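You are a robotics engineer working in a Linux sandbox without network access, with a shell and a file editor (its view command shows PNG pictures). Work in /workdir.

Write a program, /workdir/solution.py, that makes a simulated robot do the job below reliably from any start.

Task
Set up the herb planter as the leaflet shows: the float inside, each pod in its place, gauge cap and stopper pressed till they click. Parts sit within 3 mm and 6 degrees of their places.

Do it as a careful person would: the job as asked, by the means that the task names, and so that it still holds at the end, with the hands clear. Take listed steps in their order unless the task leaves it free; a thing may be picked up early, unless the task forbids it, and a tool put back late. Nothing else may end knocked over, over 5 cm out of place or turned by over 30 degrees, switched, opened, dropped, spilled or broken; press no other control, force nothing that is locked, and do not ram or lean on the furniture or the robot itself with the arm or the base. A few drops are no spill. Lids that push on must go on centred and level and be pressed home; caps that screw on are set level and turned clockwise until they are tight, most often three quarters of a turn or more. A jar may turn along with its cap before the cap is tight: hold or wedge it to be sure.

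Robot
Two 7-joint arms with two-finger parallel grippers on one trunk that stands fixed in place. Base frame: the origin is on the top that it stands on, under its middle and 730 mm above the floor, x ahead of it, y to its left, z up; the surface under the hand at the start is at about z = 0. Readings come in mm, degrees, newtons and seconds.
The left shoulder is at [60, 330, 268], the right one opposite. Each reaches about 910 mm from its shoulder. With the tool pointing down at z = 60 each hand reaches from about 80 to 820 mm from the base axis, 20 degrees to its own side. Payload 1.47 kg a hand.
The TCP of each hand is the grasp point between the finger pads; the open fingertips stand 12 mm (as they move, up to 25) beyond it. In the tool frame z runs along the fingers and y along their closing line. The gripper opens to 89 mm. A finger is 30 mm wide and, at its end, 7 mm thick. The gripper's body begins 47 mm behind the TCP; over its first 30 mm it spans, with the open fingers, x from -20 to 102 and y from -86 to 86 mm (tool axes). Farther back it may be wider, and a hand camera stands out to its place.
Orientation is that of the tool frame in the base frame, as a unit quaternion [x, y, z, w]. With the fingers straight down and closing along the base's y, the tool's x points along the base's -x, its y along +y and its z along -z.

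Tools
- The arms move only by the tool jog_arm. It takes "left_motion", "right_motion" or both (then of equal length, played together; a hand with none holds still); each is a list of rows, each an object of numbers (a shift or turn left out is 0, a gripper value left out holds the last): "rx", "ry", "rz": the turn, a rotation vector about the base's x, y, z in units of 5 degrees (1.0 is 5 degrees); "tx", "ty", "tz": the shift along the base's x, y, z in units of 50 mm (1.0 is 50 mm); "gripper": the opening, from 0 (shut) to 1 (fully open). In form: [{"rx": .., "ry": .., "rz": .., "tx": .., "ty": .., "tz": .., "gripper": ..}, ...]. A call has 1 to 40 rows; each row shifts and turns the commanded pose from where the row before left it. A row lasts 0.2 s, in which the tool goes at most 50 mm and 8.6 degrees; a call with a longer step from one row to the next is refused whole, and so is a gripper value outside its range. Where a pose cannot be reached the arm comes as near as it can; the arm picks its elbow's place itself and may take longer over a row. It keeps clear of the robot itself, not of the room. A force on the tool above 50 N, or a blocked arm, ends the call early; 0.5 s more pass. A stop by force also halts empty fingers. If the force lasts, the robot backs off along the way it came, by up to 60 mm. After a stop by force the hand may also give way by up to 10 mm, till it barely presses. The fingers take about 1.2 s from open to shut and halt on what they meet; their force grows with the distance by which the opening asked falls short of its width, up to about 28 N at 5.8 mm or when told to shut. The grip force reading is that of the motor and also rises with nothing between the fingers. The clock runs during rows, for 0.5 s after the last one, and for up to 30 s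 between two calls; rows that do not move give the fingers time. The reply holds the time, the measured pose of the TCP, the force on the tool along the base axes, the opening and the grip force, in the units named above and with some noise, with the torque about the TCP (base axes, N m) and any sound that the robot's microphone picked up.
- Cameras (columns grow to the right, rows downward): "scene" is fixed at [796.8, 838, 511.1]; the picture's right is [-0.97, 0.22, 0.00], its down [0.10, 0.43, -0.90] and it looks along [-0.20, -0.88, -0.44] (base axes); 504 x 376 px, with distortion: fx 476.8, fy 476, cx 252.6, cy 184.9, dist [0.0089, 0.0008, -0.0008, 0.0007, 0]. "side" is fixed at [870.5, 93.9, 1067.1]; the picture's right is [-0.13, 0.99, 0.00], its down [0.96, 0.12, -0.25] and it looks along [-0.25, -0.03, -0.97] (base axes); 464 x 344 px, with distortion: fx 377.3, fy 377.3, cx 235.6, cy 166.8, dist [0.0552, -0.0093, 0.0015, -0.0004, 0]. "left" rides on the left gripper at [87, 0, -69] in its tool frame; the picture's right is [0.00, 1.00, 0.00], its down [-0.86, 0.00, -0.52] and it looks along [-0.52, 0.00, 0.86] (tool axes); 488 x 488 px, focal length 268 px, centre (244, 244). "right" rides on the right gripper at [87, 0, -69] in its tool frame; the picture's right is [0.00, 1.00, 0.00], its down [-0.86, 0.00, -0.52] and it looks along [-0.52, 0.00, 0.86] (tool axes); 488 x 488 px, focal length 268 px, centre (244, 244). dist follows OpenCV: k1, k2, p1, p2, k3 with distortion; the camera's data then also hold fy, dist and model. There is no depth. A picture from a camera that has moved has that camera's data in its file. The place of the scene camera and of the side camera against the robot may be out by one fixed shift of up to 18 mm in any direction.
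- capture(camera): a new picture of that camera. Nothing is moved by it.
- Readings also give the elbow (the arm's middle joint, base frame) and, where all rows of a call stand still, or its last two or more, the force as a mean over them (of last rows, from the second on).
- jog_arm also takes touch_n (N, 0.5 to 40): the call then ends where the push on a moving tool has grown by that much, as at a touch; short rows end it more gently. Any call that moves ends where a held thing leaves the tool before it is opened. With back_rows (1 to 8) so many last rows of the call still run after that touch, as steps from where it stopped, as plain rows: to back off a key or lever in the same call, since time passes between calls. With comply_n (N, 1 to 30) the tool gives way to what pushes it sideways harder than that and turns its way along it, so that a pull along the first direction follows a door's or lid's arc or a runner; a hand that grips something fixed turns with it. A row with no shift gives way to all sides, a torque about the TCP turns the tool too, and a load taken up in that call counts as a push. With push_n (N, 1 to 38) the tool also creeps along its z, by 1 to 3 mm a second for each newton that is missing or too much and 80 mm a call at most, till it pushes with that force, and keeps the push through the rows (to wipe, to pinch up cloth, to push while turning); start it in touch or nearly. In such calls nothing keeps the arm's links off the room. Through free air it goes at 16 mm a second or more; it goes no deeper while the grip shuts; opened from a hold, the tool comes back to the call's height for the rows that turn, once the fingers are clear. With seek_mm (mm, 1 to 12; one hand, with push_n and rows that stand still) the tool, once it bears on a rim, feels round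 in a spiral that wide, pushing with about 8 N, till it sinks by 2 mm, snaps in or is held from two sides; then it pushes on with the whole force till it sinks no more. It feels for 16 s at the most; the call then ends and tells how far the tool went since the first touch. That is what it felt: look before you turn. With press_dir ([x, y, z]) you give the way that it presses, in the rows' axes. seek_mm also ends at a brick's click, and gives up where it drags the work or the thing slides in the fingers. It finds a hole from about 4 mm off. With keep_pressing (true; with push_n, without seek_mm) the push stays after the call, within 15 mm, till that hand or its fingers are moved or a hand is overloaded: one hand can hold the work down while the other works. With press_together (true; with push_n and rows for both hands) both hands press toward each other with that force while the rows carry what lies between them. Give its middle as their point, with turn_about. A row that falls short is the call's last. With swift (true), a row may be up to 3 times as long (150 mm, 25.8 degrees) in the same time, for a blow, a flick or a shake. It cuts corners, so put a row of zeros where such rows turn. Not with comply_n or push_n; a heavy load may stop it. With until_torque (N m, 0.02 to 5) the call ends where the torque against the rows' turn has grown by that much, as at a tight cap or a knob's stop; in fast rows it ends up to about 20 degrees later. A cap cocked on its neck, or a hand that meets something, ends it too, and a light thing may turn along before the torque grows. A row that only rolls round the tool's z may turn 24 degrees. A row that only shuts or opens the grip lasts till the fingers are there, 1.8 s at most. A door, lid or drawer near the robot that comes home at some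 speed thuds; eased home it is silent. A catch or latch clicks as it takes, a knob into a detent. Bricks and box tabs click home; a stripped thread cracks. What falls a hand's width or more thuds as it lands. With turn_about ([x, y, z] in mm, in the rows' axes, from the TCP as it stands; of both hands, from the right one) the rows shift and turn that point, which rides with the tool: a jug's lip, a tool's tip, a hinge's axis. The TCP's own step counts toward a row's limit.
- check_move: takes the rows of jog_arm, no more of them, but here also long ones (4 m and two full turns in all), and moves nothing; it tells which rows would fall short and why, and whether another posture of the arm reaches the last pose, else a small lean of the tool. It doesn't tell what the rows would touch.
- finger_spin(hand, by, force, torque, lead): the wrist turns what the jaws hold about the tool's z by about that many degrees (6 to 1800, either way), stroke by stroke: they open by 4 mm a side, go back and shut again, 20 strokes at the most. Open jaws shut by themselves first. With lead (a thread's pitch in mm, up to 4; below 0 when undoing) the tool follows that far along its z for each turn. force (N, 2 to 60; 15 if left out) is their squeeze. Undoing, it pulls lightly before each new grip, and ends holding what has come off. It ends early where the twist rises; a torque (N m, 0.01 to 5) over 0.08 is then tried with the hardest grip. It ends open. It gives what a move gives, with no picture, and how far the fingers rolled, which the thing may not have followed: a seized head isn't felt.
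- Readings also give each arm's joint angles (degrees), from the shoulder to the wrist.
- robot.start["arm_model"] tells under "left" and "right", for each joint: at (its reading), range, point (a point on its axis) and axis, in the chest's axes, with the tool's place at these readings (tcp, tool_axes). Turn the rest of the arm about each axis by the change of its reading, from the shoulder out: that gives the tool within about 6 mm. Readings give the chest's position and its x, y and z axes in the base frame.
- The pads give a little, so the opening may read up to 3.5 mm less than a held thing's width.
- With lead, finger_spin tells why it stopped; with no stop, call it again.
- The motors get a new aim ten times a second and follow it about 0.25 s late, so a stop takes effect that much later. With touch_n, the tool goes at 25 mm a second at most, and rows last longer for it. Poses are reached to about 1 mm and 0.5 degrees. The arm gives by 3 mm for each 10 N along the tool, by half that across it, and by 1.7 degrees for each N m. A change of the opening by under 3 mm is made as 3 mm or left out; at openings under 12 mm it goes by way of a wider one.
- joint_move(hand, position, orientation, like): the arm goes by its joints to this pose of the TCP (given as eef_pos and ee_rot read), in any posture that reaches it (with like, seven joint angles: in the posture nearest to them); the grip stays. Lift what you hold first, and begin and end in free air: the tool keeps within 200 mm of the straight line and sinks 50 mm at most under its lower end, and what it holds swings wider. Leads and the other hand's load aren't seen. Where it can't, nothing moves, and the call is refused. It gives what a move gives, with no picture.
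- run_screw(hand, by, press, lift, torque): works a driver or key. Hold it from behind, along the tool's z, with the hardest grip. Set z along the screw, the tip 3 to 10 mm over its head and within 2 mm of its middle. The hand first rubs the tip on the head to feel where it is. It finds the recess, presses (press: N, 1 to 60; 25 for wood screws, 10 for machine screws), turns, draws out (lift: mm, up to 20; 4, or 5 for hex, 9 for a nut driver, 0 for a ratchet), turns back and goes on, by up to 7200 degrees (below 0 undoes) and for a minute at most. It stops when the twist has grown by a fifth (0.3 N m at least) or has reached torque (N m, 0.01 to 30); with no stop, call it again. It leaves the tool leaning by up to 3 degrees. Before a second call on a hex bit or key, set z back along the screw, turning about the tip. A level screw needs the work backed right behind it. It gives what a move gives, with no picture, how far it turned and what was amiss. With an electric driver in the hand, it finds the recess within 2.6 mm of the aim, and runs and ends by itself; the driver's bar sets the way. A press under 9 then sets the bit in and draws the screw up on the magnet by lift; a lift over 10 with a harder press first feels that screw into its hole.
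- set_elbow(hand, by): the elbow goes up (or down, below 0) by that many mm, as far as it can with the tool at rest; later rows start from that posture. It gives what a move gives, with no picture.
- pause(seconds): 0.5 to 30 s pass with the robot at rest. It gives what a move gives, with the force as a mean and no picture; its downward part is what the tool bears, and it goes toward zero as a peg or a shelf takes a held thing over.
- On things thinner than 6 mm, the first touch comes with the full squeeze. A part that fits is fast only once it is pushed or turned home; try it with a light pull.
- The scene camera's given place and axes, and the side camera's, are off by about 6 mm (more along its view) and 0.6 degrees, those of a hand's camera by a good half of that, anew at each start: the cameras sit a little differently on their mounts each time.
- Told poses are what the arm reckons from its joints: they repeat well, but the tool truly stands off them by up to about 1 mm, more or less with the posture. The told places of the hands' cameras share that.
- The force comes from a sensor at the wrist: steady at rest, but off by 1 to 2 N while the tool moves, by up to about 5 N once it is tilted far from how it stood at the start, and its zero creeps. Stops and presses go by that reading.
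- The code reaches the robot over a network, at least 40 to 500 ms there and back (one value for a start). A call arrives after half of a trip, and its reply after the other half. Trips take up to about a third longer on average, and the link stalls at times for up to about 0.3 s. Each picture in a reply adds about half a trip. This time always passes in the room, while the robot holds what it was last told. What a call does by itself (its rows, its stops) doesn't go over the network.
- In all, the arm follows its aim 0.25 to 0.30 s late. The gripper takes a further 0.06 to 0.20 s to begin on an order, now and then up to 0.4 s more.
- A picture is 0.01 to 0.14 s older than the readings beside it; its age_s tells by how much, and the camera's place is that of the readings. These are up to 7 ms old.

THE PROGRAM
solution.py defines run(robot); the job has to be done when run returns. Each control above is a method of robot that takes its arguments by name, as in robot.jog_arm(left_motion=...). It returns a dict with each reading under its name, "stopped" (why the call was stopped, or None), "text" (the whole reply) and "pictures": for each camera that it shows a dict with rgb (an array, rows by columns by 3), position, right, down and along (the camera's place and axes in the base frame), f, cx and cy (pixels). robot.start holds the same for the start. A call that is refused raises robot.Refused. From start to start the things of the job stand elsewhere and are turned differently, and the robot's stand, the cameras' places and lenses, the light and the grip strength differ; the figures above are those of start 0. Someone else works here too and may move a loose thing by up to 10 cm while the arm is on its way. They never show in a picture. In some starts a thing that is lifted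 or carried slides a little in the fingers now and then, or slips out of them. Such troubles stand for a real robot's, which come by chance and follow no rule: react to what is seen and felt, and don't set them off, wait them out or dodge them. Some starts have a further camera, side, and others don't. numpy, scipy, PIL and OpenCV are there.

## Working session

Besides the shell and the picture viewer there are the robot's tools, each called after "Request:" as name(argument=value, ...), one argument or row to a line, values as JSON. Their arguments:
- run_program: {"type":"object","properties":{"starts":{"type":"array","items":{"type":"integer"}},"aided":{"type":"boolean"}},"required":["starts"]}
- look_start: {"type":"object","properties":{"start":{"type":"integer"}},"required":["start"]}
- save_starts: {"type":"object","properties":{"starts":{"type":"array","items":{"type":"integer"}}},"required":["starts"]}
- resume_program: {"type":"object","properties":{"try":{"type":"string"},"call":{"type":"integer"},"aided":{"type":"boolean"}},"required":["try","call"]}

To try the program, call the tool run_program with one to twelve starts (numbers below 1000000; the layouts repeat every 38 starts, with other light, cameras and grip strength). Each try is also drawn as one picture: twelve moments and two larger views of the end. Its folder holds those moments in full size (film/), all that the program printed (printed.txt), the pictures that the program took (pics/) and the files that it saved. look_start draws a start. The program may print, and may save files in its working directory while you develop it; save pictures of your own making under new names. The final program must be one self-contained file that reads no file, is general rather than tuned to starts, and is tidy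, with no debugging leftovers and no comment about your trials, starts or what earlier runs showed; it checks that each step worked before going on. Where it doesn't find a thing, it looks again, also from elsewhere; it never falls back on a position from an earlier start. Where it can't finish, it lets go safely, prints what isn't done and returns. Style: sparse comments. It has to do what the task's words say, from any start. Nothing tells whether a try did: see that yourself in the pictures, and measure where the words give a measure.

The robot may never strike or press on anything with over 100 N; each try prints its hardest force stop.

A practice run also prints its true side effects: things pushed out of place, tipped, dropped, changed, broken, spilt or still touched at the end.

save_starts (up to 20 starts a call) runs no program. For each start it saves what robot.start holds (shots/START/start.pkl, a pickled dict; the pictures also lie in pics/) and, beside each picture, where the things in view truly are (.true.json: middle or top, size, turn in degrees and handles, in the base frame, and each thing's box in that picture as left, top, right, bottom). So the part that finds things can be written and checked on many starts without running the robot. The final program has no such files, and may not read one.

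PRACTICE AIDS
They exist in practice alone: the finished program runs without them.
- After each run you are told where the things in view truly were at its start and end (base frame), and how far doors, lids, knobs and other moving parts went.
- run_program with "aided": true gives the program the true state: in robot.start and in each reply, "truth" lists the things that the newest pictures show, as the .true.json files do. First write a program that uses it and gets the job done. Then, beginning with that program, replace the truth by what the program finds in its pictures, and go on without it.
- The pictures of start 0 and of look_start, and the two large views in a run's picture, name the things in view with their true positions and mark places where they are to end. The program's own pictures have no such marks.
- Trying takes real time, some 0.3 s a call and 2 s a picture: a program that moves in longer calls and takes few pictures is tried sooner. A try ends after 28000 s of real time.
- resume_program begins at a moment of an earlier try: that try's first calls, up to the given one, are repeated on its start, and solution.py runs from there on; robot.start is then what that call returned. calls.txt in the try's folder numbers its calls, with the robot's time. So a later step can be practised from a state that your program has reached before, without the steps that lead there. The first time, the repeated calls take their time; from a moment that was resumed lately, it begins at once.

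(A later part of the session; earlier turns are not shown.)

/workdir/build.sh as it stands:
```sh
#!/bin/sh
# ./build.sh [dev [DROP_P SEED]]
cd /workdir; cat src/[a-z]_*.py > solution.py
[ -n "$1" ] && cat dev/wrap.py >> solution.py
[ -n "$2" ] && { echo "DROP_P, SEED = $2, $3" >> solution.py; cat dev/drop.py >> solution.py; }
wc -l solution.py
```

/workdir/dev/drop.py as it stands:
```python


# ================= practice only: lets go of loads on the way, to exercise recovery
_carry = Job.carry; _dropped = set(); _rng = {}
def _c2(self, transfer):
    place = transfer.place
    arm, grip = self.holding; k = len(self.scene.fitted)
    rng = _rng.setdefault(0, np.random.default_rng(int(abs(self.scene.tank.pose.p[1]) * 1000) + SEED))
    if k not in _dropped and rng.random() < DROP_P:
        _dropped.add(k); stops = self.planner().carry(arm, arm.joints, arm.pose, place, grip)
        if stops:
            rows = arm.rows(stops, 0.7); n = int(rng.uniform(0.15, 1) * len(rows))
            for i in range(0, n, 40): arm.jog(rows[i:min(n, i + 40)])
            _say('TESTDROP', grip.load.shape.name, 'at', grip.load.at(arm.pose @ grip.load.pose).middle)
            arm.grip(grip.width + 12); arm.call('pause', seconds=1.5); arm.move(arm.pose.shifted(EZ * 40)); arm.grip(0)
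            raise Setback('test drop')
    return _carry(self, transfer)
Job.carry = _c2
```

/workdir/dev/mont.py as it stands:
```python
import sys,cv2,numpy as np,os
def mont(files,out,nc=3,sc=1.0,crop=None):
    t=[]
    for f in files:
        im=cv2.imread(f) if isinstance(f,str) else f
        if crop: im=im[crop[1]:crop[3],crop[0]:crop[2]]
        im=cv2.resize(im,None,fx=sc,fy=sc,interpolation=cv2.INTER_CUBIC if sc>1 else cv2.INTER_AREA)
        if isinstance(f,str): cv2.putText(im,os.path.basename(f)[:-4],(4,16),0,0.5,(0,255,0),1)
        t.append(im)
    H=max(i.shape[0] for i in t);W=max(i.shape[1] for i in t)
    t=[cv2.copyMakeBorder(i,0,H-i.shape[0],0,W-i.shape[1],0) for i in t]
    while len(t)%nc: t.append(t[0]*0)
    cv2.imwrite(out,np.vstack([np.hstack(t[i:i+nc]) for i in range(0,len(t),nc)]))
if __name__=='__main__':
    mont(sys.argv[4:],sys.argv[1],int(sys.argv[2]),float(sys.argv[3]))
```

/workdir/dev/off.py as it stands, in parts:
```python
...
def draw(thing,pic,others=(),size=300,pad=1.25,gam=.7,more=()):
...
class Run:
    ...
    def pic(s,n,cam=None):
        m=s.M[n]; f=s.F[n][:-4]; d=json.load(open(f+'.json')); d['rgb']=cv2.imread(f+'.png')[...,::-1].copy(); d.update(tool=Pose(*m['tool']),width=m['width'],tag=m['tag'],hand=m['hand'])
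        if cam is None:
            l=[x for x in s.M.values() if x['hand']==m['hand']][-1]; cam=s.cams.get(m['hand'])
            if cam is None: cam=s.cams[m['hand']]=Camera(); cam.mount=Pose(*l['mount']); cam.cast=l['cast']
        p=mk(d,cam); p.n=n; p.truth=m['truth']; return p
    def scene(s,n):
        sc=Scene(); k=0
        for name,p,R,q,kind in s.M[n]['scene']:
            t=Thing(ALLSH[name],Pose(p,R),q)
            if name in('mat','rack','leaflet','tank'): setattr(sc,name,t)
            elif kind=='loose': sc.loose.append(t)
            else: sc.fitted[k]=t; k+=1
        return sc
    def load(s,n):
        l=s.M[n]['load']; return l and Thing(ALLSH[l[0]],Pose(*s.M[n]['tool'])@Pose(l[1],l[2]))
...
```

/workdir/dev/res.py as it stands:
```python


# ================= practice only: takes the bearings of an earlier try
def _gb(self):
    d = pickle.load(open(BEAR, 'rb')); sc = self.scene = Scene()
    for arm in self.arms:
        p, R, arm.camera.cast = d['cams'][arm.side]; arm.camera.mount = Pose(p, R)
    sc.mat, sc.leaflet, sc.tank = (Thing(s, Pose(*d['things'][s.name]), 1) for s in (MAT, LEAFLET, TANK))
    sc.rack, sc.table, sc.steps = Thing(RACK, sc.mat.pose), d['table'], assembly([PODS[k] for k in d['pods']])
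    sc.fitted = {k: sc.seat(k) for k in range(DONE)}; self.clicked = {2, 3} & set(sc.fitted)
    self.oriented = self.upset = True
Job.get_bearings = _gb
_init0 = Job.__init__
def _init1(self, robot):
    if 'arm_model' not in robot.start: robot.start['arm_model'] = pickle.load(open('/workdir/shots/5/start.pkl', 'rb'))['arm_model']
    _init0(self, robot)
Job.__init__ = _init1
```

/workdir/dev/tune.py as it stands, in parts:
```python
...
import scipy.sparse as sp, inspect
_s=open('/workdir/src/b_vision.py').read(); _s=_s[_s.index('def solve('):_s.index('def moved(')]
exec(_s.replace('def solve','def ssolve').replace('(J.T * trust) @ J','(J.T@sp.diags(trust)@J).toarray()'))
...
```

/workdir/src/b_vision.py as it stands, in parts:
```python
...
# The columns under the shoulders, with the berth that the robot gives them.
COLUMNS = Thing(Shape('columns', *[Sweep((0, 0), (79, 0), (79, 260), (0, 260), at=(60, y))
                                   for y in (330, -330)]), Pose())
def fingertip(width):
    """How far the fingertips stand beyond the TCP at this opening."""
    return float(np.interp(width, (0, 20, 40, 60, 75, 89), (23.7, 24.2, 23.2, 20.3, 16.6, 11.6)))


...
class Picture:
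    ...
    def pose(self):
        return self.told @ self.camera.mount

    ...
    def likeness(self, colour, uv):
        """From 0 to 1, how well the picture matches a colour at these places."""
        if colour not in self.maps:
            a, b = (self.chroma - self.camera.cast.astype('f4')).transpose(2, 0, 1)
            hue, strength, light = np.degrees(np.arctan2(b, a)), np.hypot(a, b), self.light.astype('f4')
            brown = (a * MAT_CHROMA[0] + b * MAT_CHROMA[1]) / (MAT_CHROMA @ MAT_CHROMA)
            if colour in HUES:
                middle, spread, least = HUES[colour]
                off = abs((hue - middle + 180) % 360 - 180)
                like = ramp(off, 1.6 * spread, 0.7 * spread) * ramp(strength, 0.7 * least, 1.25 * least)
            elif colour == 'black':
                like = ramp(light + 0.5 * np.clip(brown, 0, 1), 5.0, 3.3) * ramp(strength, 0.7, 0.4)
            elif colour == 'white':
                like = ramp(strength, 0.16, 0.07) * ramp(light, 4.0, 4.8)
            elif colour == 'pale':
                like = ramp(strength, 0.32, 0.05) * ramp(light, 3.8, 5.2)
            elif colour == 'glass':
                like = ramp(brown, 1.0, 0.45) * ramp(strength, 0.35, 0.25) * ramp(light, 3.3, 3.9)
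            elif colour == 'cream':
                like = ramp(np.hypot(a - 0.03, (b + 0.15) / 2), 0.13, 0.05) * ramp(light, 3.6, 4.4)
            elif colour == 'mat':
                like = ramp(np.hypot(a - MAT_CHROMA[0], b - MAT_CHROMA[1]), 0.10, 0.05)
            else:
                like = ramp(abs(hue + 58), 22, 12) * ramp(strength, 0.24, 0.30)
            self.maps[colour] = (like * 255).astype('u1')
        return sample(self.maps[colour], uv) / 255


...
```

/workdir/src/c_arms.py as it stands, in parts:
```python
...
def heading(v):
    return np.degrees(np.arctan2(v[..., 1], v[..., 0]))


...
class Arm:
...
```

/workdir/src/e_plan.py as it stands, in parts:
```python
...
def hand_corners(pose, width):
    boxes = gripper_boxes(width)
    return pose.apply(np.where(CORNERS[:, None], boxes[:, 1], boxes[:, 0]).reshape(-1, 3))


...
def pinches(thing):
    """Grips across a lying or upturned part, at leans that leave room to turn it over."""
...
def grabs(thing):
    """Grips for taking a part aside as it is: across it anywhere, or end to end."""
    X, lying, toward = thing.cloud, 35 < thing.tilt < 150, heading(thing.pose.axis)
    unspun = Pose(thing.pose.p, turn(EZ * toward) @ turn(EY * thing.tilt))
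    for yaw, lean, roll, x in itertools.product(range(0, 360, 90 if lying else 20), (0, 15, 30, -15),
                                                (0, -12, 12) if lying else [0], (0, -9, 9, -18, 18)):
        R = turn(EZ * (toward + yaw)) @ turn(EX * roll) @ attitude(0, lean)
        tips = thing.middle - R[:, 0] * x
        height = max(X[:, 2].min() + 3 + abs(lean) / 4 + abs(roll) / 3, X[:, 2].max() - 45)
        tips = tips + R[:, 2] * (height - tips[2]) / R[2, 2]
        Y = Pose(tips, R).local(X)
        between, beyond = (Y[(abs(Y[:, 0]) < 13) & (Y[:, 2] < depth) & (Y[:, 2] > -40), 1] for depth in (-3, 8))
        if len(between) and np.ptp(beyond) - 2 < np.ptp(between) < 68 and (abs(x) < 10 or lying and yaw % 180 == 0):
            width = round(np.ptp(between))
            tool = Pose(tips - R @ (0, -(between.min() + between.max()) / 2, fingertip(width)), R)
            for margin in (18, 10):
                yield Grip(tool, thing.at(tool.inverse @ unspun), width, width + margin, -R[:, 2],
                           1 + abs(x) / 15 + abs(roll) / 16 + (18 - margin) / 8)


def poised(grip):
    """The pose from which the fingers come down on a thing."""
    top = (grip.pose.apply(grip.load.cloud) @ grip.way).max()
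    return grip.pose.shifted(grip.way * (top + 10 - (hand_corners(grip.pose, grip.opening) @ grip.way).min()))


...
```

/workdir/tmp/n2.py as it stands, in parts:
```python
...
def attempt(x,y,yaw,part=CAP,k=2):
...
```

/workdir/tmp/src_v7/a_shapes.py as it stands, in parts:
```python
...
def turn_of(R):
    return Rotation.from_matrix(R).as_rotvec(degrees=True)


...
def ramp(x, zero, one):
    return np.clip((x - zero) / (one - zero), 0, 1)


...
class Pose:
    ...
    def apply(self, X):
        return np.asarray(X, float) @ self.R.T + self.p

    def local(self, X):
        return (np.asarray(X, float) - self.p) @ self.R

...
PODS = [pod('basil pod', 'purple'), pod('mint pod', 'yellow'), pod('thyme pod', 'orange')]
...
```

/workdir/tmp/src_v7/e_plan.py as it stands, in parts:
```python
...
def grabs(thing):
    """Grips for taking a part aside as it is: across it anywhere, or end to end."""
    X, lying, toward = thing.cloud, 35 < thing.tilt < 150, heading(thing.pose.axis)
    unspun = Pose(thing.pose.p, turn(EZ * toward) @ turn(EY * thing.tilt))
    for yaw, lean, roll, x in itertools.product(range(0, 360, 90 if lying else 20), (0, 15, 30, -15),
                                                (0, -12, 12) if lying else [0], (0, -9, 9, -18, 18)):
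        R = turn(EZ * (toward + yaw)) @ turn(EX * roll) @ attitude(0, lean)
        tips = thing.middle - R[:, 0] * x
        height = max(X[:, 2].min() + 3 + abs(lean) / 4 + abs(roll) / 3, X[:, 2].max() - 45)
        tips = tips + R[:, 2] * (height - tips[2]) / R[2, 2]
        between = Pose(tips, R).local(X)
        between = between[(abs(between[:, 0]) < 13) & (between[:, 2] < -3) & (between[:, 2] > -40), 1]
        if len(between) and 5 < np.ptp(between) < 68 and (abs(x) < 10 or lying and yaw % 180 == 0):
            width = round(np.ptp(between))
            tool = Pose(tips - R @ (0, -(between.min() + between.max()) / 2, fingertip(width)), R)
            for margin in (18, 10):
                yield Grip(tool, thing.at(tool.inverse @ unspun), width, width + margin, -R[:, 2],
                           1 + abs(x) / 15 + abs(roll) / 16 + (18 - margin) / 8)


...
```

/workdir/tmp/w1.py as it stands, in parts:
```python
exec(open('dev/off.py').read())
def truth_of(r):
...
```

View /workdir/tmp/w2.png

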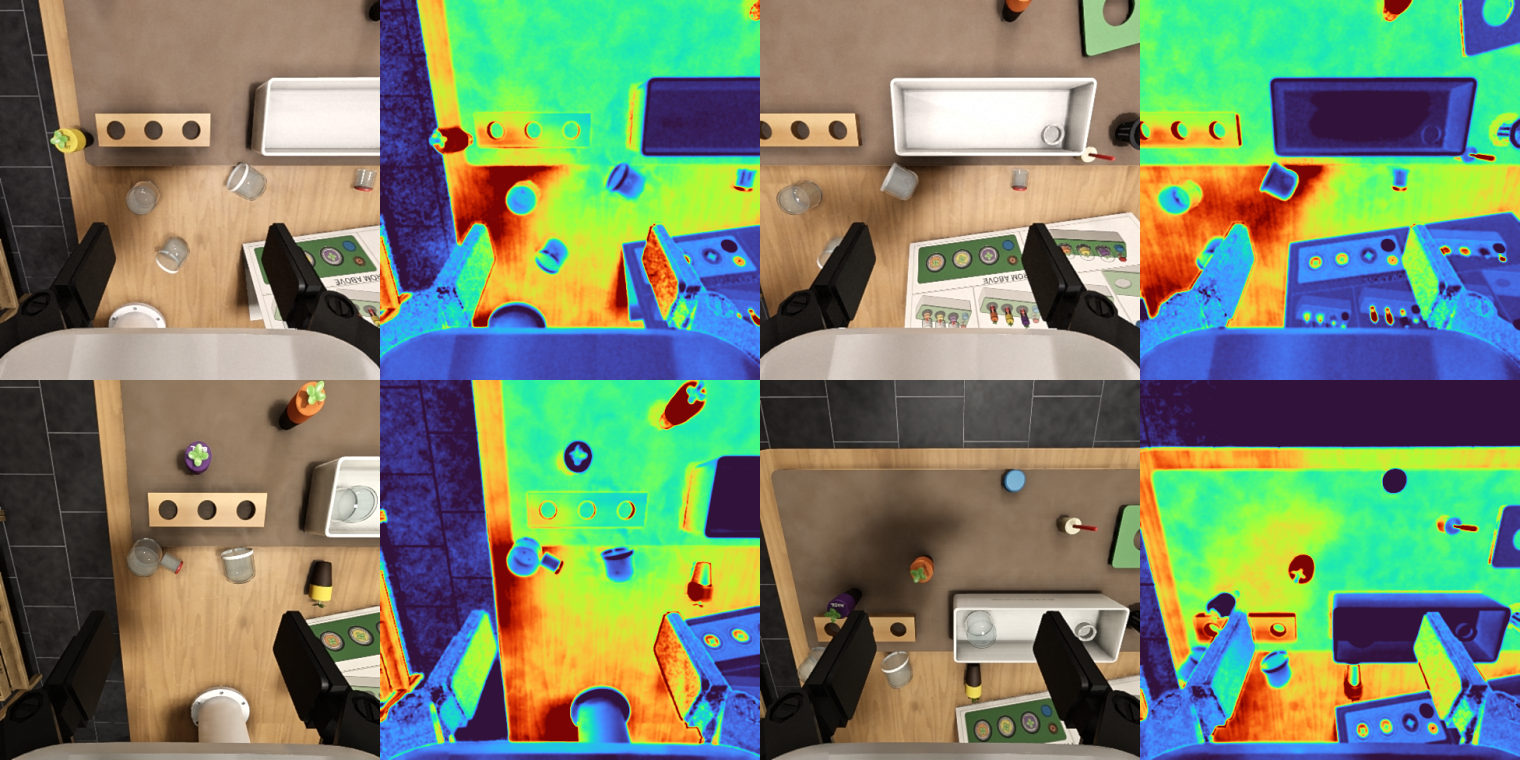

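```bash
cd /workdir && (python tmp/d1.py 5 8 11 16 121 > tmp/r0a.txt 2>&1 & python tmp/d1.py 136 145 150 165 178 > tmp/r0b.txt 2>&1; wait); cat tmp/r0a.txt tmp/r0b.txt | sed 's/deck.*gaug/gaug/' ; python - <<'E'
def sub(p,*pairs):
    s=open(p).read()
    for a,b in pairs:
        assert s.count(a)==1,(p,a,s.count(a)); s=s.replace(a,b)
    open(p,'w').write(s)
sub('/workdir/src/b_vision.py',
('''                like = ramp(brown, 1.0, 0.45) * ramp(strength, 0.35, 0.25) * ramp(light, 3.3, 3.9)
''','''                behind = cv2.medianBlur((np.clip(brown[::4, ::4], 1, 2.5) * 100).astype('u1'), 41)
                behind = cv2.resize(behind, brown.shape[::-1]) / 100
                like = ramp(brown / behind, 1.0, 0.45) * ramp(strength / behind, 0.35, 0.25) * ramp(light, 3.3, 3.9)
'''))
E
```

```text
5 tank 0.88 gaug[0.65] dome[0.74 0.64 0.62] 43s
8 tank 0.91 gaug[0.50] dome[0.68 0.66 0.57] 41s
11 tank 0.91 gaug[0.56] dome[0.71 0.69 0.67] 42s
16 tank 0.89 gaug[0.43] dome[0.69 0.66 0.39] 42s
121 tank 0.85 gaug[0.58] dome[0.67 0.57 0.53] 43s
136 tank 0.87 gaug[0.63] dome[0.74 0.67 0.67] 51s
145 tank 0.85 gaug[0.46] dome[0.66 0.62 0.58] 43s
150 tank 0.84 gaug[0.53] dome[0.70 0.68 0.70] 44s
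165 tank 0.88 gaug[0.52] dome[0.63 0.57 0.58] 43s
178 tank 0.79 gaug[0.36] dome[0.64 0.50 0.54] 42s
```

```bash
cd /workdir && (python tmp/d1.py 5 8 11 16 121 > tmp/r1a.txt 2>&1 & python tmp/d1.py 136 145 150 165 178 > tmp/r1b.txt 2>&1; wait); cat tmp/r1a.txt tmp/r1b.txt | sed 's/deck.*gaug/gaug/'; grep -c "MISS\|!" tmp/r[01][ab].txt
```

```text
5 tank 0.88 gaug[0.65] dome[0.76 0.64 0.62] 42s
8 tank 0.91 gaug[0.51] dome[0.69 0.66 0.57] 43s
11 tank 0.91 gaug[0.56] dome[0.71 0.69 0.67] 46s
16 tank 0.89 gaug[0.44] dome[0.71 0.66 0.39] 49s
121 tank 0.85 gaug[0.58] dome[0.68 0.61 0.54] 50s
136 tank 0.87 gaug[0.63] dome[0.75 0.67 0.67] 49s
145 tank 0.85 gaug[0.46] dome[0.67 0.63 0.58] 45s
150 tank 0.84 gaug[0.53] dome[0.72 0.68 0.70] 51s
165 tank 0.88 gaug[0.52] dome[0.64 0.61 0.60] 51s
178 tank 0.79 gaug[0.35] dome[0.64 0.50 0.54] 47s
tmp/r0a.txt:0
tmp/r0b.txt:0
tmp/r1a.txt:0
tmp/r1b.txt:0
```

```bash
cd /workdir && (python tmp/w1.py 101 108 > tmp/w1a.txt 2>&1 & python tmp/w1.py 116 613 > tmp/w1b.txt 2>&1; wait); cat tmp/w1a.txt tmp/w1b.txt; python tmp/n9.py 2>/dev/null | grep -v left | cut -c1-150
```

```text
101 1 clear[370, 131, 26] t0: q0.60 t0 close q0.65 e0.8 | clear[217, 210, 26] t180: q0.70 t0 close q0.34 e2.2 | clear[237, 310, 26] t90: q0.71 t90 close q0.71 e1.6 | gauge[284, -489, 13] t90: q0.56 t90 close q0.69 e0.7
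101 2 clear[370, 131, 26] t0: q0.62 t0 close q0.65 e0.8 | clear[217, 210, 26] t180: q0.74 t180 close q0.84 e1.1 | clear[237, 310, 26] t90: q0.72 t90 close q0.71 e1.6 | gauge[284, -489, 13] t90: q0.56 t90 close q0.69 e0.7
108 1 clear[215, 242, 26] t90: q0.55 t90 close q0.77 e0.8 | clear[374, 255, 26] t0: q0.67 t0 close q0.66 e1.0 | clear[325, 59, 29] t152: q0.53 t154 close q0.58 e2.2 | gauge[674, 215, 21] t90: q0.54 t90 close q0.65 e1.2
108 2 clear[215, 242, 26] t90: q0.61 t90 close q0.77 e0.8 | clear[374, 255, 26] t0: q0.65 t0 close q0.66 e1.0 | clear[325, 59, 29] t152: q0.39 t165 close q0.58 e2.2 | gauge[674, 215, 21] t90: q0.47 t90 close q0.65 e1.2
116 1 clear[394, 114, 26] t96: q0.63 t90 close q0.69 e0.6 | clear[367, 294, 26] t0: q0.45 t0 close q0.46 e0.5 | clear[261, 242, 26] t90: q0.56 t97 close q0.56 e0.8 | gauge[397, -90, 13] t90: q0.54 t90 close q0.69 e0.5
116 2 clear[394, 114, 26] t96: q0.60 t96 close q0.69 e0.6 | clear[367, 294, 26] t0: q0.52 t0 close q0.47 e0.5 | clear[261, 242, 26] t90: q0.52 t90 close q0.56 e0.9 | gauge[397, -90, 13] t90: q0.43 t90 close q0.69 e0.5
613 1 clear[488, 163, 39] t0: MISSING | clear[404, 469, 31] t13: q0.53 t13 close q0.56 e0.6 | clear[391, 316, 26] t90: q0.61 t90 close q0.57 e1.2 | gauge[393, 427, 13] t90: q0.46 t90 close q0.44 e1.4 | FALSE dome[466. 185.  38.] q0.30
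613 2 clear[488, 163, 39] t0: MISSING | clear[404, 469, 31] t13: q0.41 t0 close q0.56 e0.6 | clear[391, 316, 26] t90: q0.57 t90 close q0.57 e1.2 | gauge[393, 427, 13] t90: q0.53 t90 close q0.44 e1.4 | FALSE dome[467. -36.  41.] q0.32
grip [189.59 280.77  31.24] 25 43 cap ends in tool [[ 3.28  0.   23.36]
 [32.72  0.   40.36]] tip 23.95
77 0.51 ('-8.0', [0.68, 0.96, 1.0]) ('-4.0', [0.84, 1.06, 1.38]) ('-2.2', [1.03, 1.26, 1.46]) ('+2.2', [1.82, 1.89, 1.91]) ('+5.0', [1.83, 1.9, 1.99])
150 0.38 ('-8.0', [0.66, 0.89, 1.53]) ('-4.0', [0.94, 1.12, 1.49]) ('-2.2', [1.04, 1.27, 1.59]) ('+2.2', [1.64, 1.73, 1.87]) ('+5.0', [1.65, 1.8, 1.87
108 0.56 ('-8.0', [0.2, 0.25, 0.64]) ('-4.0', [0.58, 0.64, 0.86]) ('-2.2', [0.78, 0.85, 0.97]) ('+2.2', [1.06, 1.11, 1.24]) ('+5.0', [1.09, 1.15, 1.25
```

```bash
cd /workdir && python - <<'E'
def sub(p,*pairs):
    s=open(p).read()
    for a,b in pairs:
        assert s.count(a)==1,(p,a,s.count(a)); s=s.replace(a,b)
    open(p,'w').write(s)
sub('src/e_plan.py',
('''        Y = Pose(tips, R).local(X)
        between, beyond = (Y[(abs(Y[:, 0]) < 13) & (Y[:, 2] < depth) & (Y[:, 2] > -40), 1] for depth in (-3, 8))
        if len(between) and np.ptp(beyond) - 2 < np.ptp(between) < 68 and (abs(x) < 10 or lying and yaw % 180 == 0):
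''','''        between = Pose(tips, R).local(X)
        between = between[(abs(between[:, 0]) < 13) & (between[:, 2] < -3) & (between[:, 2] > -40), 1]
        secure = (thing.middle - tips) @ R[:, 2] < 3 and (abs(x) < 10 or lying and yaw % 180 == 0)
        if secure and len(between) and 5 < np.ptp(between) < 68:
'''))
sub('src/b_vision.py',("(79, 0), (79, 260)","(76, 0), (76, 260)"))
E
python tmp/n9.py 2>&1 | head -3 | cut -c1-150; cat > tmp/n7.py <<'E'
__name__='x'; exec(open('tmp/n2.py').read())
for x,y in ((143,275),(170,270),(150,420)):
    print(x,y,*[attempt(x,y,yaw) for yaw in (-172,-90,8,45)],flush=True)
E
time python tmp/n7.py
```

```text
grip [171.93 273.6   34.75] 26 36 cap ends in tool [[-14.72  -0.    17.58]
 [ 14.72   0.    34.58]] tip 23.9
37 left [201.2 273.6 159.5] [201.36 273.99  48.9 ] [200.8 274.3  48.4] [-0.04  0.02 -0.04]
143 275 v[41/25 -131/30]asidel32>l59>l0 v[25/25 12/25]FAIL v[25/25 25/25]FAIL v[39/25 -146/30]FAIL
170 270 v[37/10 -37/10]asidel30>l0>l45>l17 v[42/25 -0/25]asidel32>l0>l45>l17 v[41/25 -131/30]l38>l59>l0 v[42/25 -129/30]asidel32>l0>l59>l0
150 420 v[37/10 -37/10]asidel20>l20>l59>l0 v[37/10 -37/10]l20>l8>l52>l17 v[41/25 -41/25]asidel19>l20>l52>l17 v[41/25 -41/25]asidel19>l20>l52>l17
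real	1m8.797s
user	1m7.332s
sys	0m1.355s
```

```bash
cd /workdir && ./build.sh dev; echo "BEAR, DONE = '/workdir/tmp/bear_028_start613.pkl', 2" >> solution.py; cat dev/res.py >> solution.py
```

```text
1853 solution.py
```

Request:
resume_program(
  try="028_start613",
  call=164,
)

```text
start 613: the program ran to its end; ended at 1213 s after 532 calls; force stops 0; side effects: none; picture: runs/033_start613/film.png
truly, at the start (base frame, mm): level float middle [665.0, 29.0, 48.0], turned 25.0 degrees; green planter deck middle [645.0, -190.0, 18.0], turned 90.0 degrees; black net pot middle [527.0, -295.0, 36.0], turned -73.0 degrees; purple basil pod middle [544.0, 386.0, 47.0], turned 86.0 degrees; clear dome middle [634.0, 93.0, 34.0], turned 6.0 degrees; black net pot middle [550.0, -210.0, 36.0], turned 168.0 degrees; yellow mint pod middle [357.0, 169.0, 16.0], turned 119.0 degrees; clear dome middle [536.0, 303.0, 34.0], turned -100.0 degrees; black net pot middle [495.0, -129.0, 36.0], turned 90.0 degrees; orange thyme pod middle [604.0, 257.0, 47.0], turned 23.0 degrees; clear dome middle [604.0, 467.0, 34.0], turned -94.0 degrees; gauge cap middle [668.0, 177.0, 21.0], turned -112.0 degrees; blue filler stopper middle [730.0, 120.0, 19.0], turned 102.0 degrees; white planter tank middle [495.0, 75.0, 38.0], turned 90.0 degrees; herb planter leaflet middle [229.0, -22.0, 133.0], turned 103.0 degrees; brown potting mat middle [585.0, 75.0, 12.0], turned 90.0 degrees
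truly, at the end (base frame, mm): green planter deck middle [495.0, 76.0, 70.0], turned 90.0 degrees; black net pot middle [496.0, 94.0, 58.0], turned -64.0 degrees; purple basil pod middle [494.0, 25.0, 73.0], turned 16.0 degrees; clear dome middle [496.0, 94.0, 101.0], turned -4.0 degrees; black net pot middle [495.0, 25.0, 58.0], turned 177.0 degrees; yellow mint pod middle [496.0, 93.0, 73.0], turned 157.0 degrees; clear dome middle [494.0, 25.0, 101.0], turned -171.0 degrees; black net pot middle [495.0, 163.0, 58.0], turned 100.0 degrees; orange thyme pod middle [496.0, 163.0, 73.0], turned 34.0 degrees; clear dome middle [495.0, 163.0, 101.0], turned -104.0 degrees; gauge cap middle [473.0, -32.0, 89.0], turned -58.0 degrees; blue filler stopper middle [515.0, -33.0, 77.0], turned 91.0 degrees
Trying again: the left arm stopped: stopped in row 25 (left hand): the held thing left the tool; the commanded pose is now the measured one
The planter is set up.
```

```bash
cd /workdir && grep -v "^       \|planter q\|confirm q\|load q" runs/033_start613/trace.txt | cut -c1-170 | head -50; rm -rf tmp/src_v8; cp -r src tmp/src_v8
```

```text
   0 recover
  27 stock 
  27 == step 2 gauge cap t=327 real 70 cpu 48
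  33 take gauge cap@[158.4 276.8  12.7] t90 q0.52  left lean 32->32 twist -145->122 gap 4 to [706.6 271.5  20.6] t90
  44     held w25.3 [ 0.   0.  -0.4] q [  27.  -17.   -8.  169.    2.   59. -150.]
  49     jog_arm {'touch_n': 4} [708.5 257.5  42.6] F [0.1 0.1 0.3] w25.3 stopped in row 14 (left hand): touch 
  49     let go [714.5 255.6  20.8] tilt 90.1
  52 == step 2 gauge cap t=408 real 155 cpu 52
  59 take gauge cap@[706.7 271.9  20.6] t90 q0.63  left lean 59->31 twist -59->-89 gap 15 to [700. 435.  25.] t0
  71     held w25.5 [ 0.6  0.  -0.3] q [   1.   45.  -15.   97.   88.   64. -134.]
  72     jog_arm {} [703.1 419.1 156.4] F [ 0.1 -0.1  0.4] w0.0 stopped in row 25 (left hand): the held thing left the tool thud
  72 SETBACK the left arm stopped: stopped in row 25 (left hand): the held thing left the tool; the commanded pose is now the measured one
  72 recover
  73     let go [701.  431.  126.1] tilt 2.1
 103 stock 
 103 == step 2 gauge cap t=482 real 224 cpu 64
 108 take gauge cap@[699.3 416.7  25. ] t0 q0.47  left lean 0->0 twist -38->21 gap 20 
 119     held w25.5 [-0.1  0.   0. ] q [  9.  47. -23.  80.  20.  57. -48.]
 125     jog_arm {'touch_n': 4} [ 0.8 -0.   1.3] F [-0.1 -0.3  0.4] w25.5 stopped in row 16 (left hand): touch 
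 125     let go [ 0.8 -0.2  1.3] tilt 0.2
 141     jog_arm {'touch_n': 3} [473.9 -32.2 132. ] F [0.1 0.5 0.2] w0.0 stopped in row 7 (right hand): touch 
 142     jog_arm {'push_n': 14} [473.4 -32.6 131.7] F [-0.2 -0.1 15.1] w0.0 None 
 143     jog_arm {'push_n': 22} [473.5 -33.1 130.5] F [-0.7 -0.3 24. ] w0.0 None snap
 144     pressed {2}
 144 == step 3 stopper t=558 real 310 cpu 69
 152 take stopper@[729.7 120.1  18.5] t0 q0.70  left lean 8->8 twist 17->29 gap 20 
 163     held w29.3 [-0.3  0.   0.6] q [19. 51. -1. 72. -2. 49. 20.]
 169     jog_arm {'touch_n': 4} [ 0.3 -0.4  1.4] F [-0.2  0.3  0. ] w29.3 stopped in row 8 (left hand): touch 
 169     let go [ 0.3 -0.6  1.4] tilt 0.3
 187     jog_arm {'touch_n': 3} [516.7 -32.5 112.9] F [-0.4  0.4  0.2] w0.0 stopped in row 7 (right hand): touch 
 188     jog_arm {'push_n': 14} [516.3 -32.6 112.5] F [-0.5  0.3 14.8] w0.0 None 
 189     jog_arm {'push_n': 22} [516.1 -32.9 111.4] F [-1.8 -0.8 24.6] w0.0 None snap
 190     pressed {2, 3}
 190 == step 4 net pot t=635 real 400 cpu 73
 197 take net pot@[ 550.2 -210.3   35.5] t0 q0.64  right lean 0->0 twist 46->32 gap 20 
 208     held w42.0 [-0.5  0.  -0. ] q [ 14.  17.  -0. 119.   0.  44. -46.]
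 214     jog_arm {'touch_n': 4} [0.5 0.3 0.5] F [-0.1  0.4 -0.4] w41.6 stopped in row 29 (right hand): touch 
 214     let go [0.3 0.4 0.5] tilt 0.2
 225 == step 5 net pot t=693 real 473 cpu 77
 232 take net pot@[ 527.1 -295.1   35.5] t0 q0.67  right lean 0->0 twist 41->11 gap 20 
 243     held w42.9 [0.2 0.  0.1] q [ 12.  11.  -8. 128.   2.  42. -42.]
 249     jog_arm {'touch_n': 4} [ 0.3  0.9 -0.1] F [-0.7  0.7  0.1] w42.9 stopped in row 29 (right hand): touch 
 249     let go [ 0.2  0.9 -0.1] tilt 0.1
 258 == step 6 net pot t=748 real 533 cpu 81
 265 take net pot@[ 495.1 -129.    35.5] t0 q0.70  right lean 0->0 twist 20->6 gap 20 
 276     held w41.6 [-0.   0.  -0.2] q [ 22.  13.   2. 125.  -0.  42. -20.]
 282     jog_arm {'touch_n': 4} [0.7 0.8 0. ] F [-0.4  0.3  0. ] w41.6 stopped in row 29 (right hand): touch 
 282     let go [0.5 1.2 0. ] tilt 0.3
 291 == step 7 basil pod t=802 real 592 cpu 84
 295 take basil pod@[543.7 386.2  47. ] t0 q0.66  left lean 0->0 twist -7->-35 gap 20 
```

View /workdir/runs/033_start613/film.png

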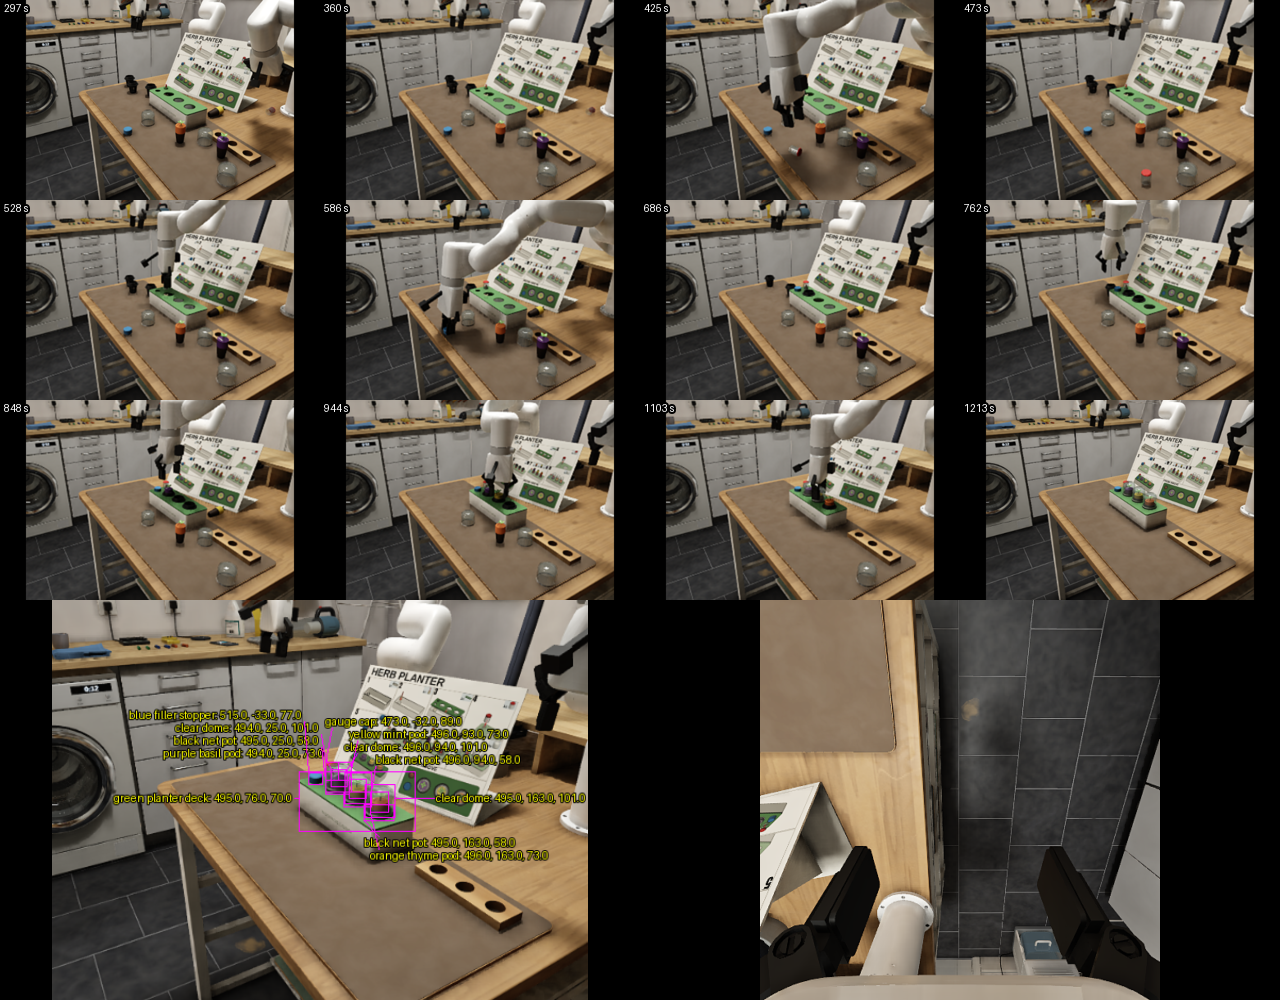

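```bash
cd /workdir && ./build.sh dev; cat runs/028_start616/printed.txt; cat dev/sum.sh
```

```text
1853 solution.py
Trying again: the fingers missed the mint pod
The planter is set up.
#!/bin/sh
# dev/sum.sh RUNPREFIX : one-line events per run
for d in /workdir/runs/$1_start*; do echo "## $(basename $d) $(tail -1 $d/trace.txt) | $(tail -1 $d/printed.txt | cut -c1-150)"
grep -E 'TESTDROP|SETBACK [^t]|SETBACK th|NOT |GONE|NEW|left the tool|force on the tool [^c]|blocked' $d/trace.txt | cut -c1-150 | uniq -f1 | head -${2:-14}; done
```

Request:
run_program(
  starts=[616,11],
  aided=true,
)

```text
start 616: the program ran to its end; ended at 1248 s after 640 calls; force stops 0; side effects: none; picture: runs/034_start616/film.png
truly, at the start (base frame, mm): level float middle [703.0, -90.0, 48.0], turned -95.0 degrees; green planter deck middle [645.0, -290.0, 18.0], turned 90.0 degrees; black net pot middle [491.0, -424.0, 36.0], turned -42.0 degrees; purple basil pod middle [711.0, 102.0, 47.0], turned 75.0 degrees; clear dome middle [582.0, 154.0, 34.0], turned -175.0 degrees; black net pot middle [495.0, -317.0, 36.0], turned 90.0 degrees; yellow mint pod middle [369.0, 372.0, 16.0], turned -94.0 degrees; clear dome middle [605.0, 238.0, 34.0], turned 143.0 degrees; black net pot middle [464.0, -221.0, 36.0], turned 142.0 degrees; orange thyme pod middle [496.0, 154.0, 47.0], turned -45.0 degrees; clear dome middle [686.0, 407.0, 31.0], turned 14.0 degrees; gauge cap middle [740.0, -28.0, 21.0], turned 118.0 degrees; blue filler stopper middle [667.0, 163.0, 19.0], turned 127.0 degrees; herb planter leaflet middle [255.0, -90.0, 133.0], turned 81.0 degrees; white planter tank middle [495.0, -25.0, 38.0], turned 90.0 degrees; brown potting mat middle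 [585.0, -25.0, 12.0], turned 90.0 degrees
truly, at the end (base frame, mm): level float middle [474.0, -133.0, 53.0], turned -85.0 degrees; green planter deck middle [495.0, -25.0, 70.0], turned 90.0 degrees; black net pot middle [496.0, 63.0, 58.0], turned -32.0 degrees; purple basil pod middle [496.0, -77.0, 73.0], turned 26.0 degrees; clear dome middle [496.0, -7.0, 101.0], turned -166.0 degrees; black net pot middle [496.0, -78.0, 58.0], turned 102.0 degrees; yellow mint pod middle [495.0, -8.0, 73.0], turned -68.0 degrees; clear dome middle [496.0, -78.0, 101.0], turned 133.0 degrees; black net pot middle [496.0, -7.0, 58.0], turned 153.0 degrees; orange thyme pod middle [496.0, 63.0, 73.0], turned -34.0 degrees; clear dome middle [495.0, 63.0, 101.0], turned -15.0 degrees; gauge cap middle [474.0, -133.0, 89.0], turned -36.0 degrees; blue filler stopper middle [516.0, -133.0, 77.0], turned 137.0 degrees; platter middle [390.0, -345.0, -127.0], turned 90.0 degrees; herb planter leaflet middle [255.0, -90.0, 133.0], turned 81.0 degrees
Trying again: the fingers missed the mint pod
The planter is set up.

start 11: the program ran to its end; ended at 1200 s after 707 calls; force stops 0; side effects: none; picture: runs/034_start11/film.png
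truly, at the start (base frame, mm): level float middle [688.0, -299.0, 48.0], turned 87.0 degrees; green planter deck middle [595.0, -340.0, 18.0], turned 90.0 degrees; black net pot middle [482.0, -444.0, 36.0], turned -83.0 degrees; purple basil pod middle [391.0, 226.0, 47.0], turned 144.0 degrees; clear dome middle [545.0, -107.0, 34.0], turned 121.0 degrees; black net pot middle [454.0, -340.0, 36.0], turned 93.0 degrees; yellow mint pod middle [312.0, 158.0, 16.0], turned -62.0 degrees; clear dome middle [557.0, -7.0, 34.0], turned -11.0 degrees; black net pot middle [483.0, -262.0, 36.0], turned 31.0 degrees; orange thyme pod middle [539.0, 70.0, 47.0], turned 5.0 degrees; clear dome middle [660.0, 290.0, 34.0], turned 166.0 degrees; gauge cap middle [611.0, 66.0, 21.0], turned -141.0 degrees; blue filler stopper middle [652.0, -56.0, 19.0], turned -177.0 degrees; herb planter leaflet middle [229.0, -158.0, 133.0], turned 91.0 degrees; white planter tank middle [445.0, -75.0, 38.0], turned 90.0 degrees; brown potting mat middle [535.0, -75.0, 12.0], turned 90.0 degrees
truly, at the end (base frame, mm): level float middle [424.0, -182.0, 53.0], turned 57.0 degrees; green planter deck middle [445.0, -75.0, 70.0], turned 90.0 degrees; black net pot middle [445.0, -126.0, 58.0], turned -13.0 degrees; purple basil pod middle [446.0, -127.0, 73.0], turned 134.0 degrees; clear dome middle [446.0, 14.0, 101.0], turned 170.0 degrees; black net pot middle [446.0, 14.0, 58.0], turned 103.0 degrees; yellow mint pod middle [446.0, -57.0, 73.0], turned 39.0 degrees; clear dome middle [445.0, -127.0, 101.0], turned 40.0 degrees; black net pot middle [446.0, -57.0, 58.0], turned 38.0 degrees; orange thyme pod middle [447.0, 14.0, 73.0], turned -5.0 degrees; clear dome middle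 [446.0, -57.0, 101.0], turned 156.0 degrees; gauge cap middle [423.0, -183.0, 89.0], turned -40.0 degrees; blue filler stopper middle [465.0, -183.0, 77.0], turned -164.0 degrees; herb planter leaflet middle [229.0, -158.0, 133.0], turned 91.0 degrees
Trying again: the stopper has moved
Trying again: the right arm stopped: stopped in row 5 (right hand): the held thing left the tool; the commanded pose is now the measured one
The planter is set up.
```

```bash
cd /workdir && grep -v "^       [^m]\|planter q\|confirm q" runs/034_start616/trace.txt | grep -B3 -A14 "missed" | cut -c1-190; cat > tmp/n11.py <<'E'
exec(open('dev/off.py').read())
r=Run('034_start616'); I=[]
n0=[int(l.split()[0]) for l in open(r.dir+'/trace.txt') if 'missed' in l][0]
ns=[n for n,m in r.M.items() if m['tag'] in ('advance','take')]; k=max(i for i,n in enumerate(ns) if n<n0)
for n in ns[k-2:k+4]:
    sc=r.scene(n); th=[t for t in sc.loose if t.shape is PODS[1]][0]
    im=draw(th,r.pic(n),pad=1.7); cv2.putText(im,'%d %s'%(n,r.M[n]['tag']),(2,290),0,.5,(255,255,255),1); I.append(im)
    print(n,th.middle,th.tilt,heading(th.pose.axis),r.M[n]['width'],[(t['centre'],t['tilt']) for t in r.M[n]['truth'] if 'mint' in t['name']])
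mont(I,'tmp/n11.png',3)
E
python tmp/n11.py
```

```text
 378     let go [388.1 189.5  11.9] tilt 84.0
 381 == step 8 mint pod t=754 real 880 cpu 113
 388 take mint pod@[352.7 204.8  15.9] t84 q0.62 err[-0.3  0.8 -0.1] right lean 52->32 twist -86->0 gap 20 to [ 505. -270.   47.] t0
 400 SETBACK the fingers missed the mint pod
 400 recover
 429 stock 
       mint pod@[358.3 216.2  16.2] t83 q0.64 err[-0.7  0.2  0.2]
 429 == step 8 mint pod t=830 real 940 cpu 119
 434 take mint pod@[358.5 216.3  15.9] t84 q0.62 err[-0.5  0.3 -0.1] right lean 38->46 twist -90->-0 gap 20 to [ 505. -270.   47.] t0
 446     held w31.7 [-0.   0.  -0.6] q [ 70.  49.   8.  80. -47.  69. 127.]
 448     load q0.70 d [0.3 0.  0.3] turn [-0. -0.  0.] err[0.  0.7 0.1]
 450     jog_arm {'touch_n': 4} [ 516.7 -269.    70.9] F [-0.7 -0.7  0.6] w31.7 stopped in row 13 (right hand): touch 
 450     let go [ 506.2 -270.4    8.7] tilt 0.4
 453 == step 8 mint pod t=884 real 992 cpu 122
 460 take mint pod@[ 505.9 -270.3   47. ] t0 q0.61 err[-0.1  0.7 -0. ] right lean 0->0 twist 0->-26 gap 20 
 471     held w31.7 [0.2 0.  0.3] q [ 10.   7.  -2. 131.   1.  42.  -1.]
 473     load q0.76 d [-0.2  0.  -0.1] turn [-0. -0.  0.] err[-0.   0.5  0.1]
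 475     load q0.75 d [0.2 0.  0.2] turn [ 0.  -0.1  0. ] err[-0.2  0.4 -0.4]
386 [351.88 204.91  15.91] 84.0 156.81588781969236 88.9 [([353.0, 204.0, 16.0], 83)]
388 [351.88 204.91  15.91] 84.0 156.81588781969236 88.9 [([353.0, 204.0, 16.0], 83)]
394 [352.65 204.78  15.91] 83.99999772955724 156.85765183183173 50.8 [([353.0, 204.0, 16.0], 83)]
432 [358.25 216.24  16.21] 82.5616124047194 152.9286519695721 88.9 [([359.0, 216.0, 16.0], 83)]
434 [358.25 216.24  16.21] 82.5616124047194 152.9286519695721 88.9 [([359.0, 216.0, 16.0], 83)]
440 [358.47 216.34  15.94] 83.99999659444511 153.28298261179611 50.8 [([359.0, 216.0, 16.0], 83)]
```

View /workdir/tmp/n11.png

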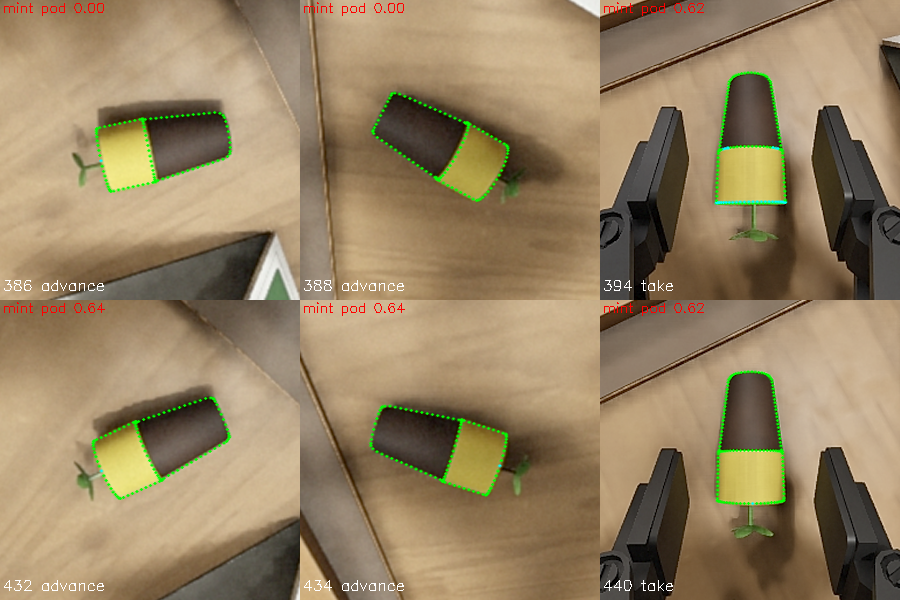

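```bash
cd /workdir && cat > tmp/n12.py <<'E'
exec(open('dev/off.py').read())
r=Run('034_start616'); rd=pickle.load(open('shots/8/start.pkl','rb')); arms=[Arm(None,rd,h) for h in ('left','right')]
for m in pickle.load(open(r.dir+'/moves.pkl','rb')):
    if 390<m[0]<404 or 436<m[0]<448: print(*m)
for n in (394,440):
    sc=r.scene(n); th=[t for t in sc.loose if t.shape is PODS[1]][0]; tool=Pose(*r.M[n]['tool'])
    g=min(pinches(th),key=lambda g:np.linalg.norm(poised(g).p-tool.p)+np.linalg.norm(turn_of(g.pose.R@tool.R.T))+abs(g.opening-51))
    print(n,'grip',g.pose.p,'poised',poised(g).p,tool.p,'ends in tool',g.load.pose.apply([(0,0,40),(0,0,51),(0,0,63)]).round(1).tolist(),'tip',fingertip(33),'low',hand_corners(g.pose,33)[:,2].min())
E
python tmp/n12.py; sed -n 393,402p runs/034_start616/calls.txt;  sed -n 439,447p runs/034_start616/calls.txt
```

```text
393 right [340.2 210.  171.9] [340.74 209.87  69.67] [340.9 209.5  69.9] [ 0.19  0.03 -0.12]
395 right [340.9 209.5  69.9] [340.54 209.8   69.67] [340.9 209.5  69.9] [0.21 0.03 0.01]
401 right [341.4 210.4  58.2] [341.4 210.4 172.2] [340.6 210.6 172.2] [0. 0. 0.]
439 right [338.5 226.6 172.9] [338.99 226.14  70.83] [339.8 225.5  71.4] [-0.38 -0.05  0.06]
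441 right [339.8 225.5  71.4] [338.78 225.92  70.83] [338.3 225.9  71.2] [0.06 0.22 0.08]
446 right [338.9 225.6  29.5] [338.9 225.6  44.5] [338.6 226.   45. ] [0. 0. 0.]
447 right [338.6 226.   45. ] [ 516.44 -268.45  188.72] [ 516.  -268.9  188.2] [-0.07  0.03  0.07]
394 grip [340.74 209.87  28.12] poised [340.74 209.87  69.67] [340.9 209.5  69.9] ends in tool [[-2.2, -0.0, 16.9], [-8.0, -0.0, 7.6], [-14.4, -0.0, -2.6]] tip 23.55 low 1.8008222688561588
440 grip [340.36 225.45  27.87] poised [340.36 225.45  70.83] [339.8 225.5  71.4] ends in tool [[7.9, 0.0, 21.2], [0.0, 0.0, 13.5], [-8.6, 0.0, 5.2]] tip 23.55 low 0.07645660205274041
393 779.6 s jog_arm
394 779.9 s capture
395 781.7 s jog_arm
396 783.4 s jog_arm
397 785.5 s jog_arm
398 786.6 s jog_arm
399 788.5 s jog_arm
400 789.6 s jog_arm
401 791.5 s jog_arm
402 795.2 s joint_move
439 855.5 s jog_arm
440 855.9 s capture
441 857.7 s jog_arm
442 860.8 s jog_arm
443 862.4 s jog_arm
444 863.5 s jog_arm
445 863.8 s capture
446 866.0 s jog_arm
447 873.1 s jog_arm
```

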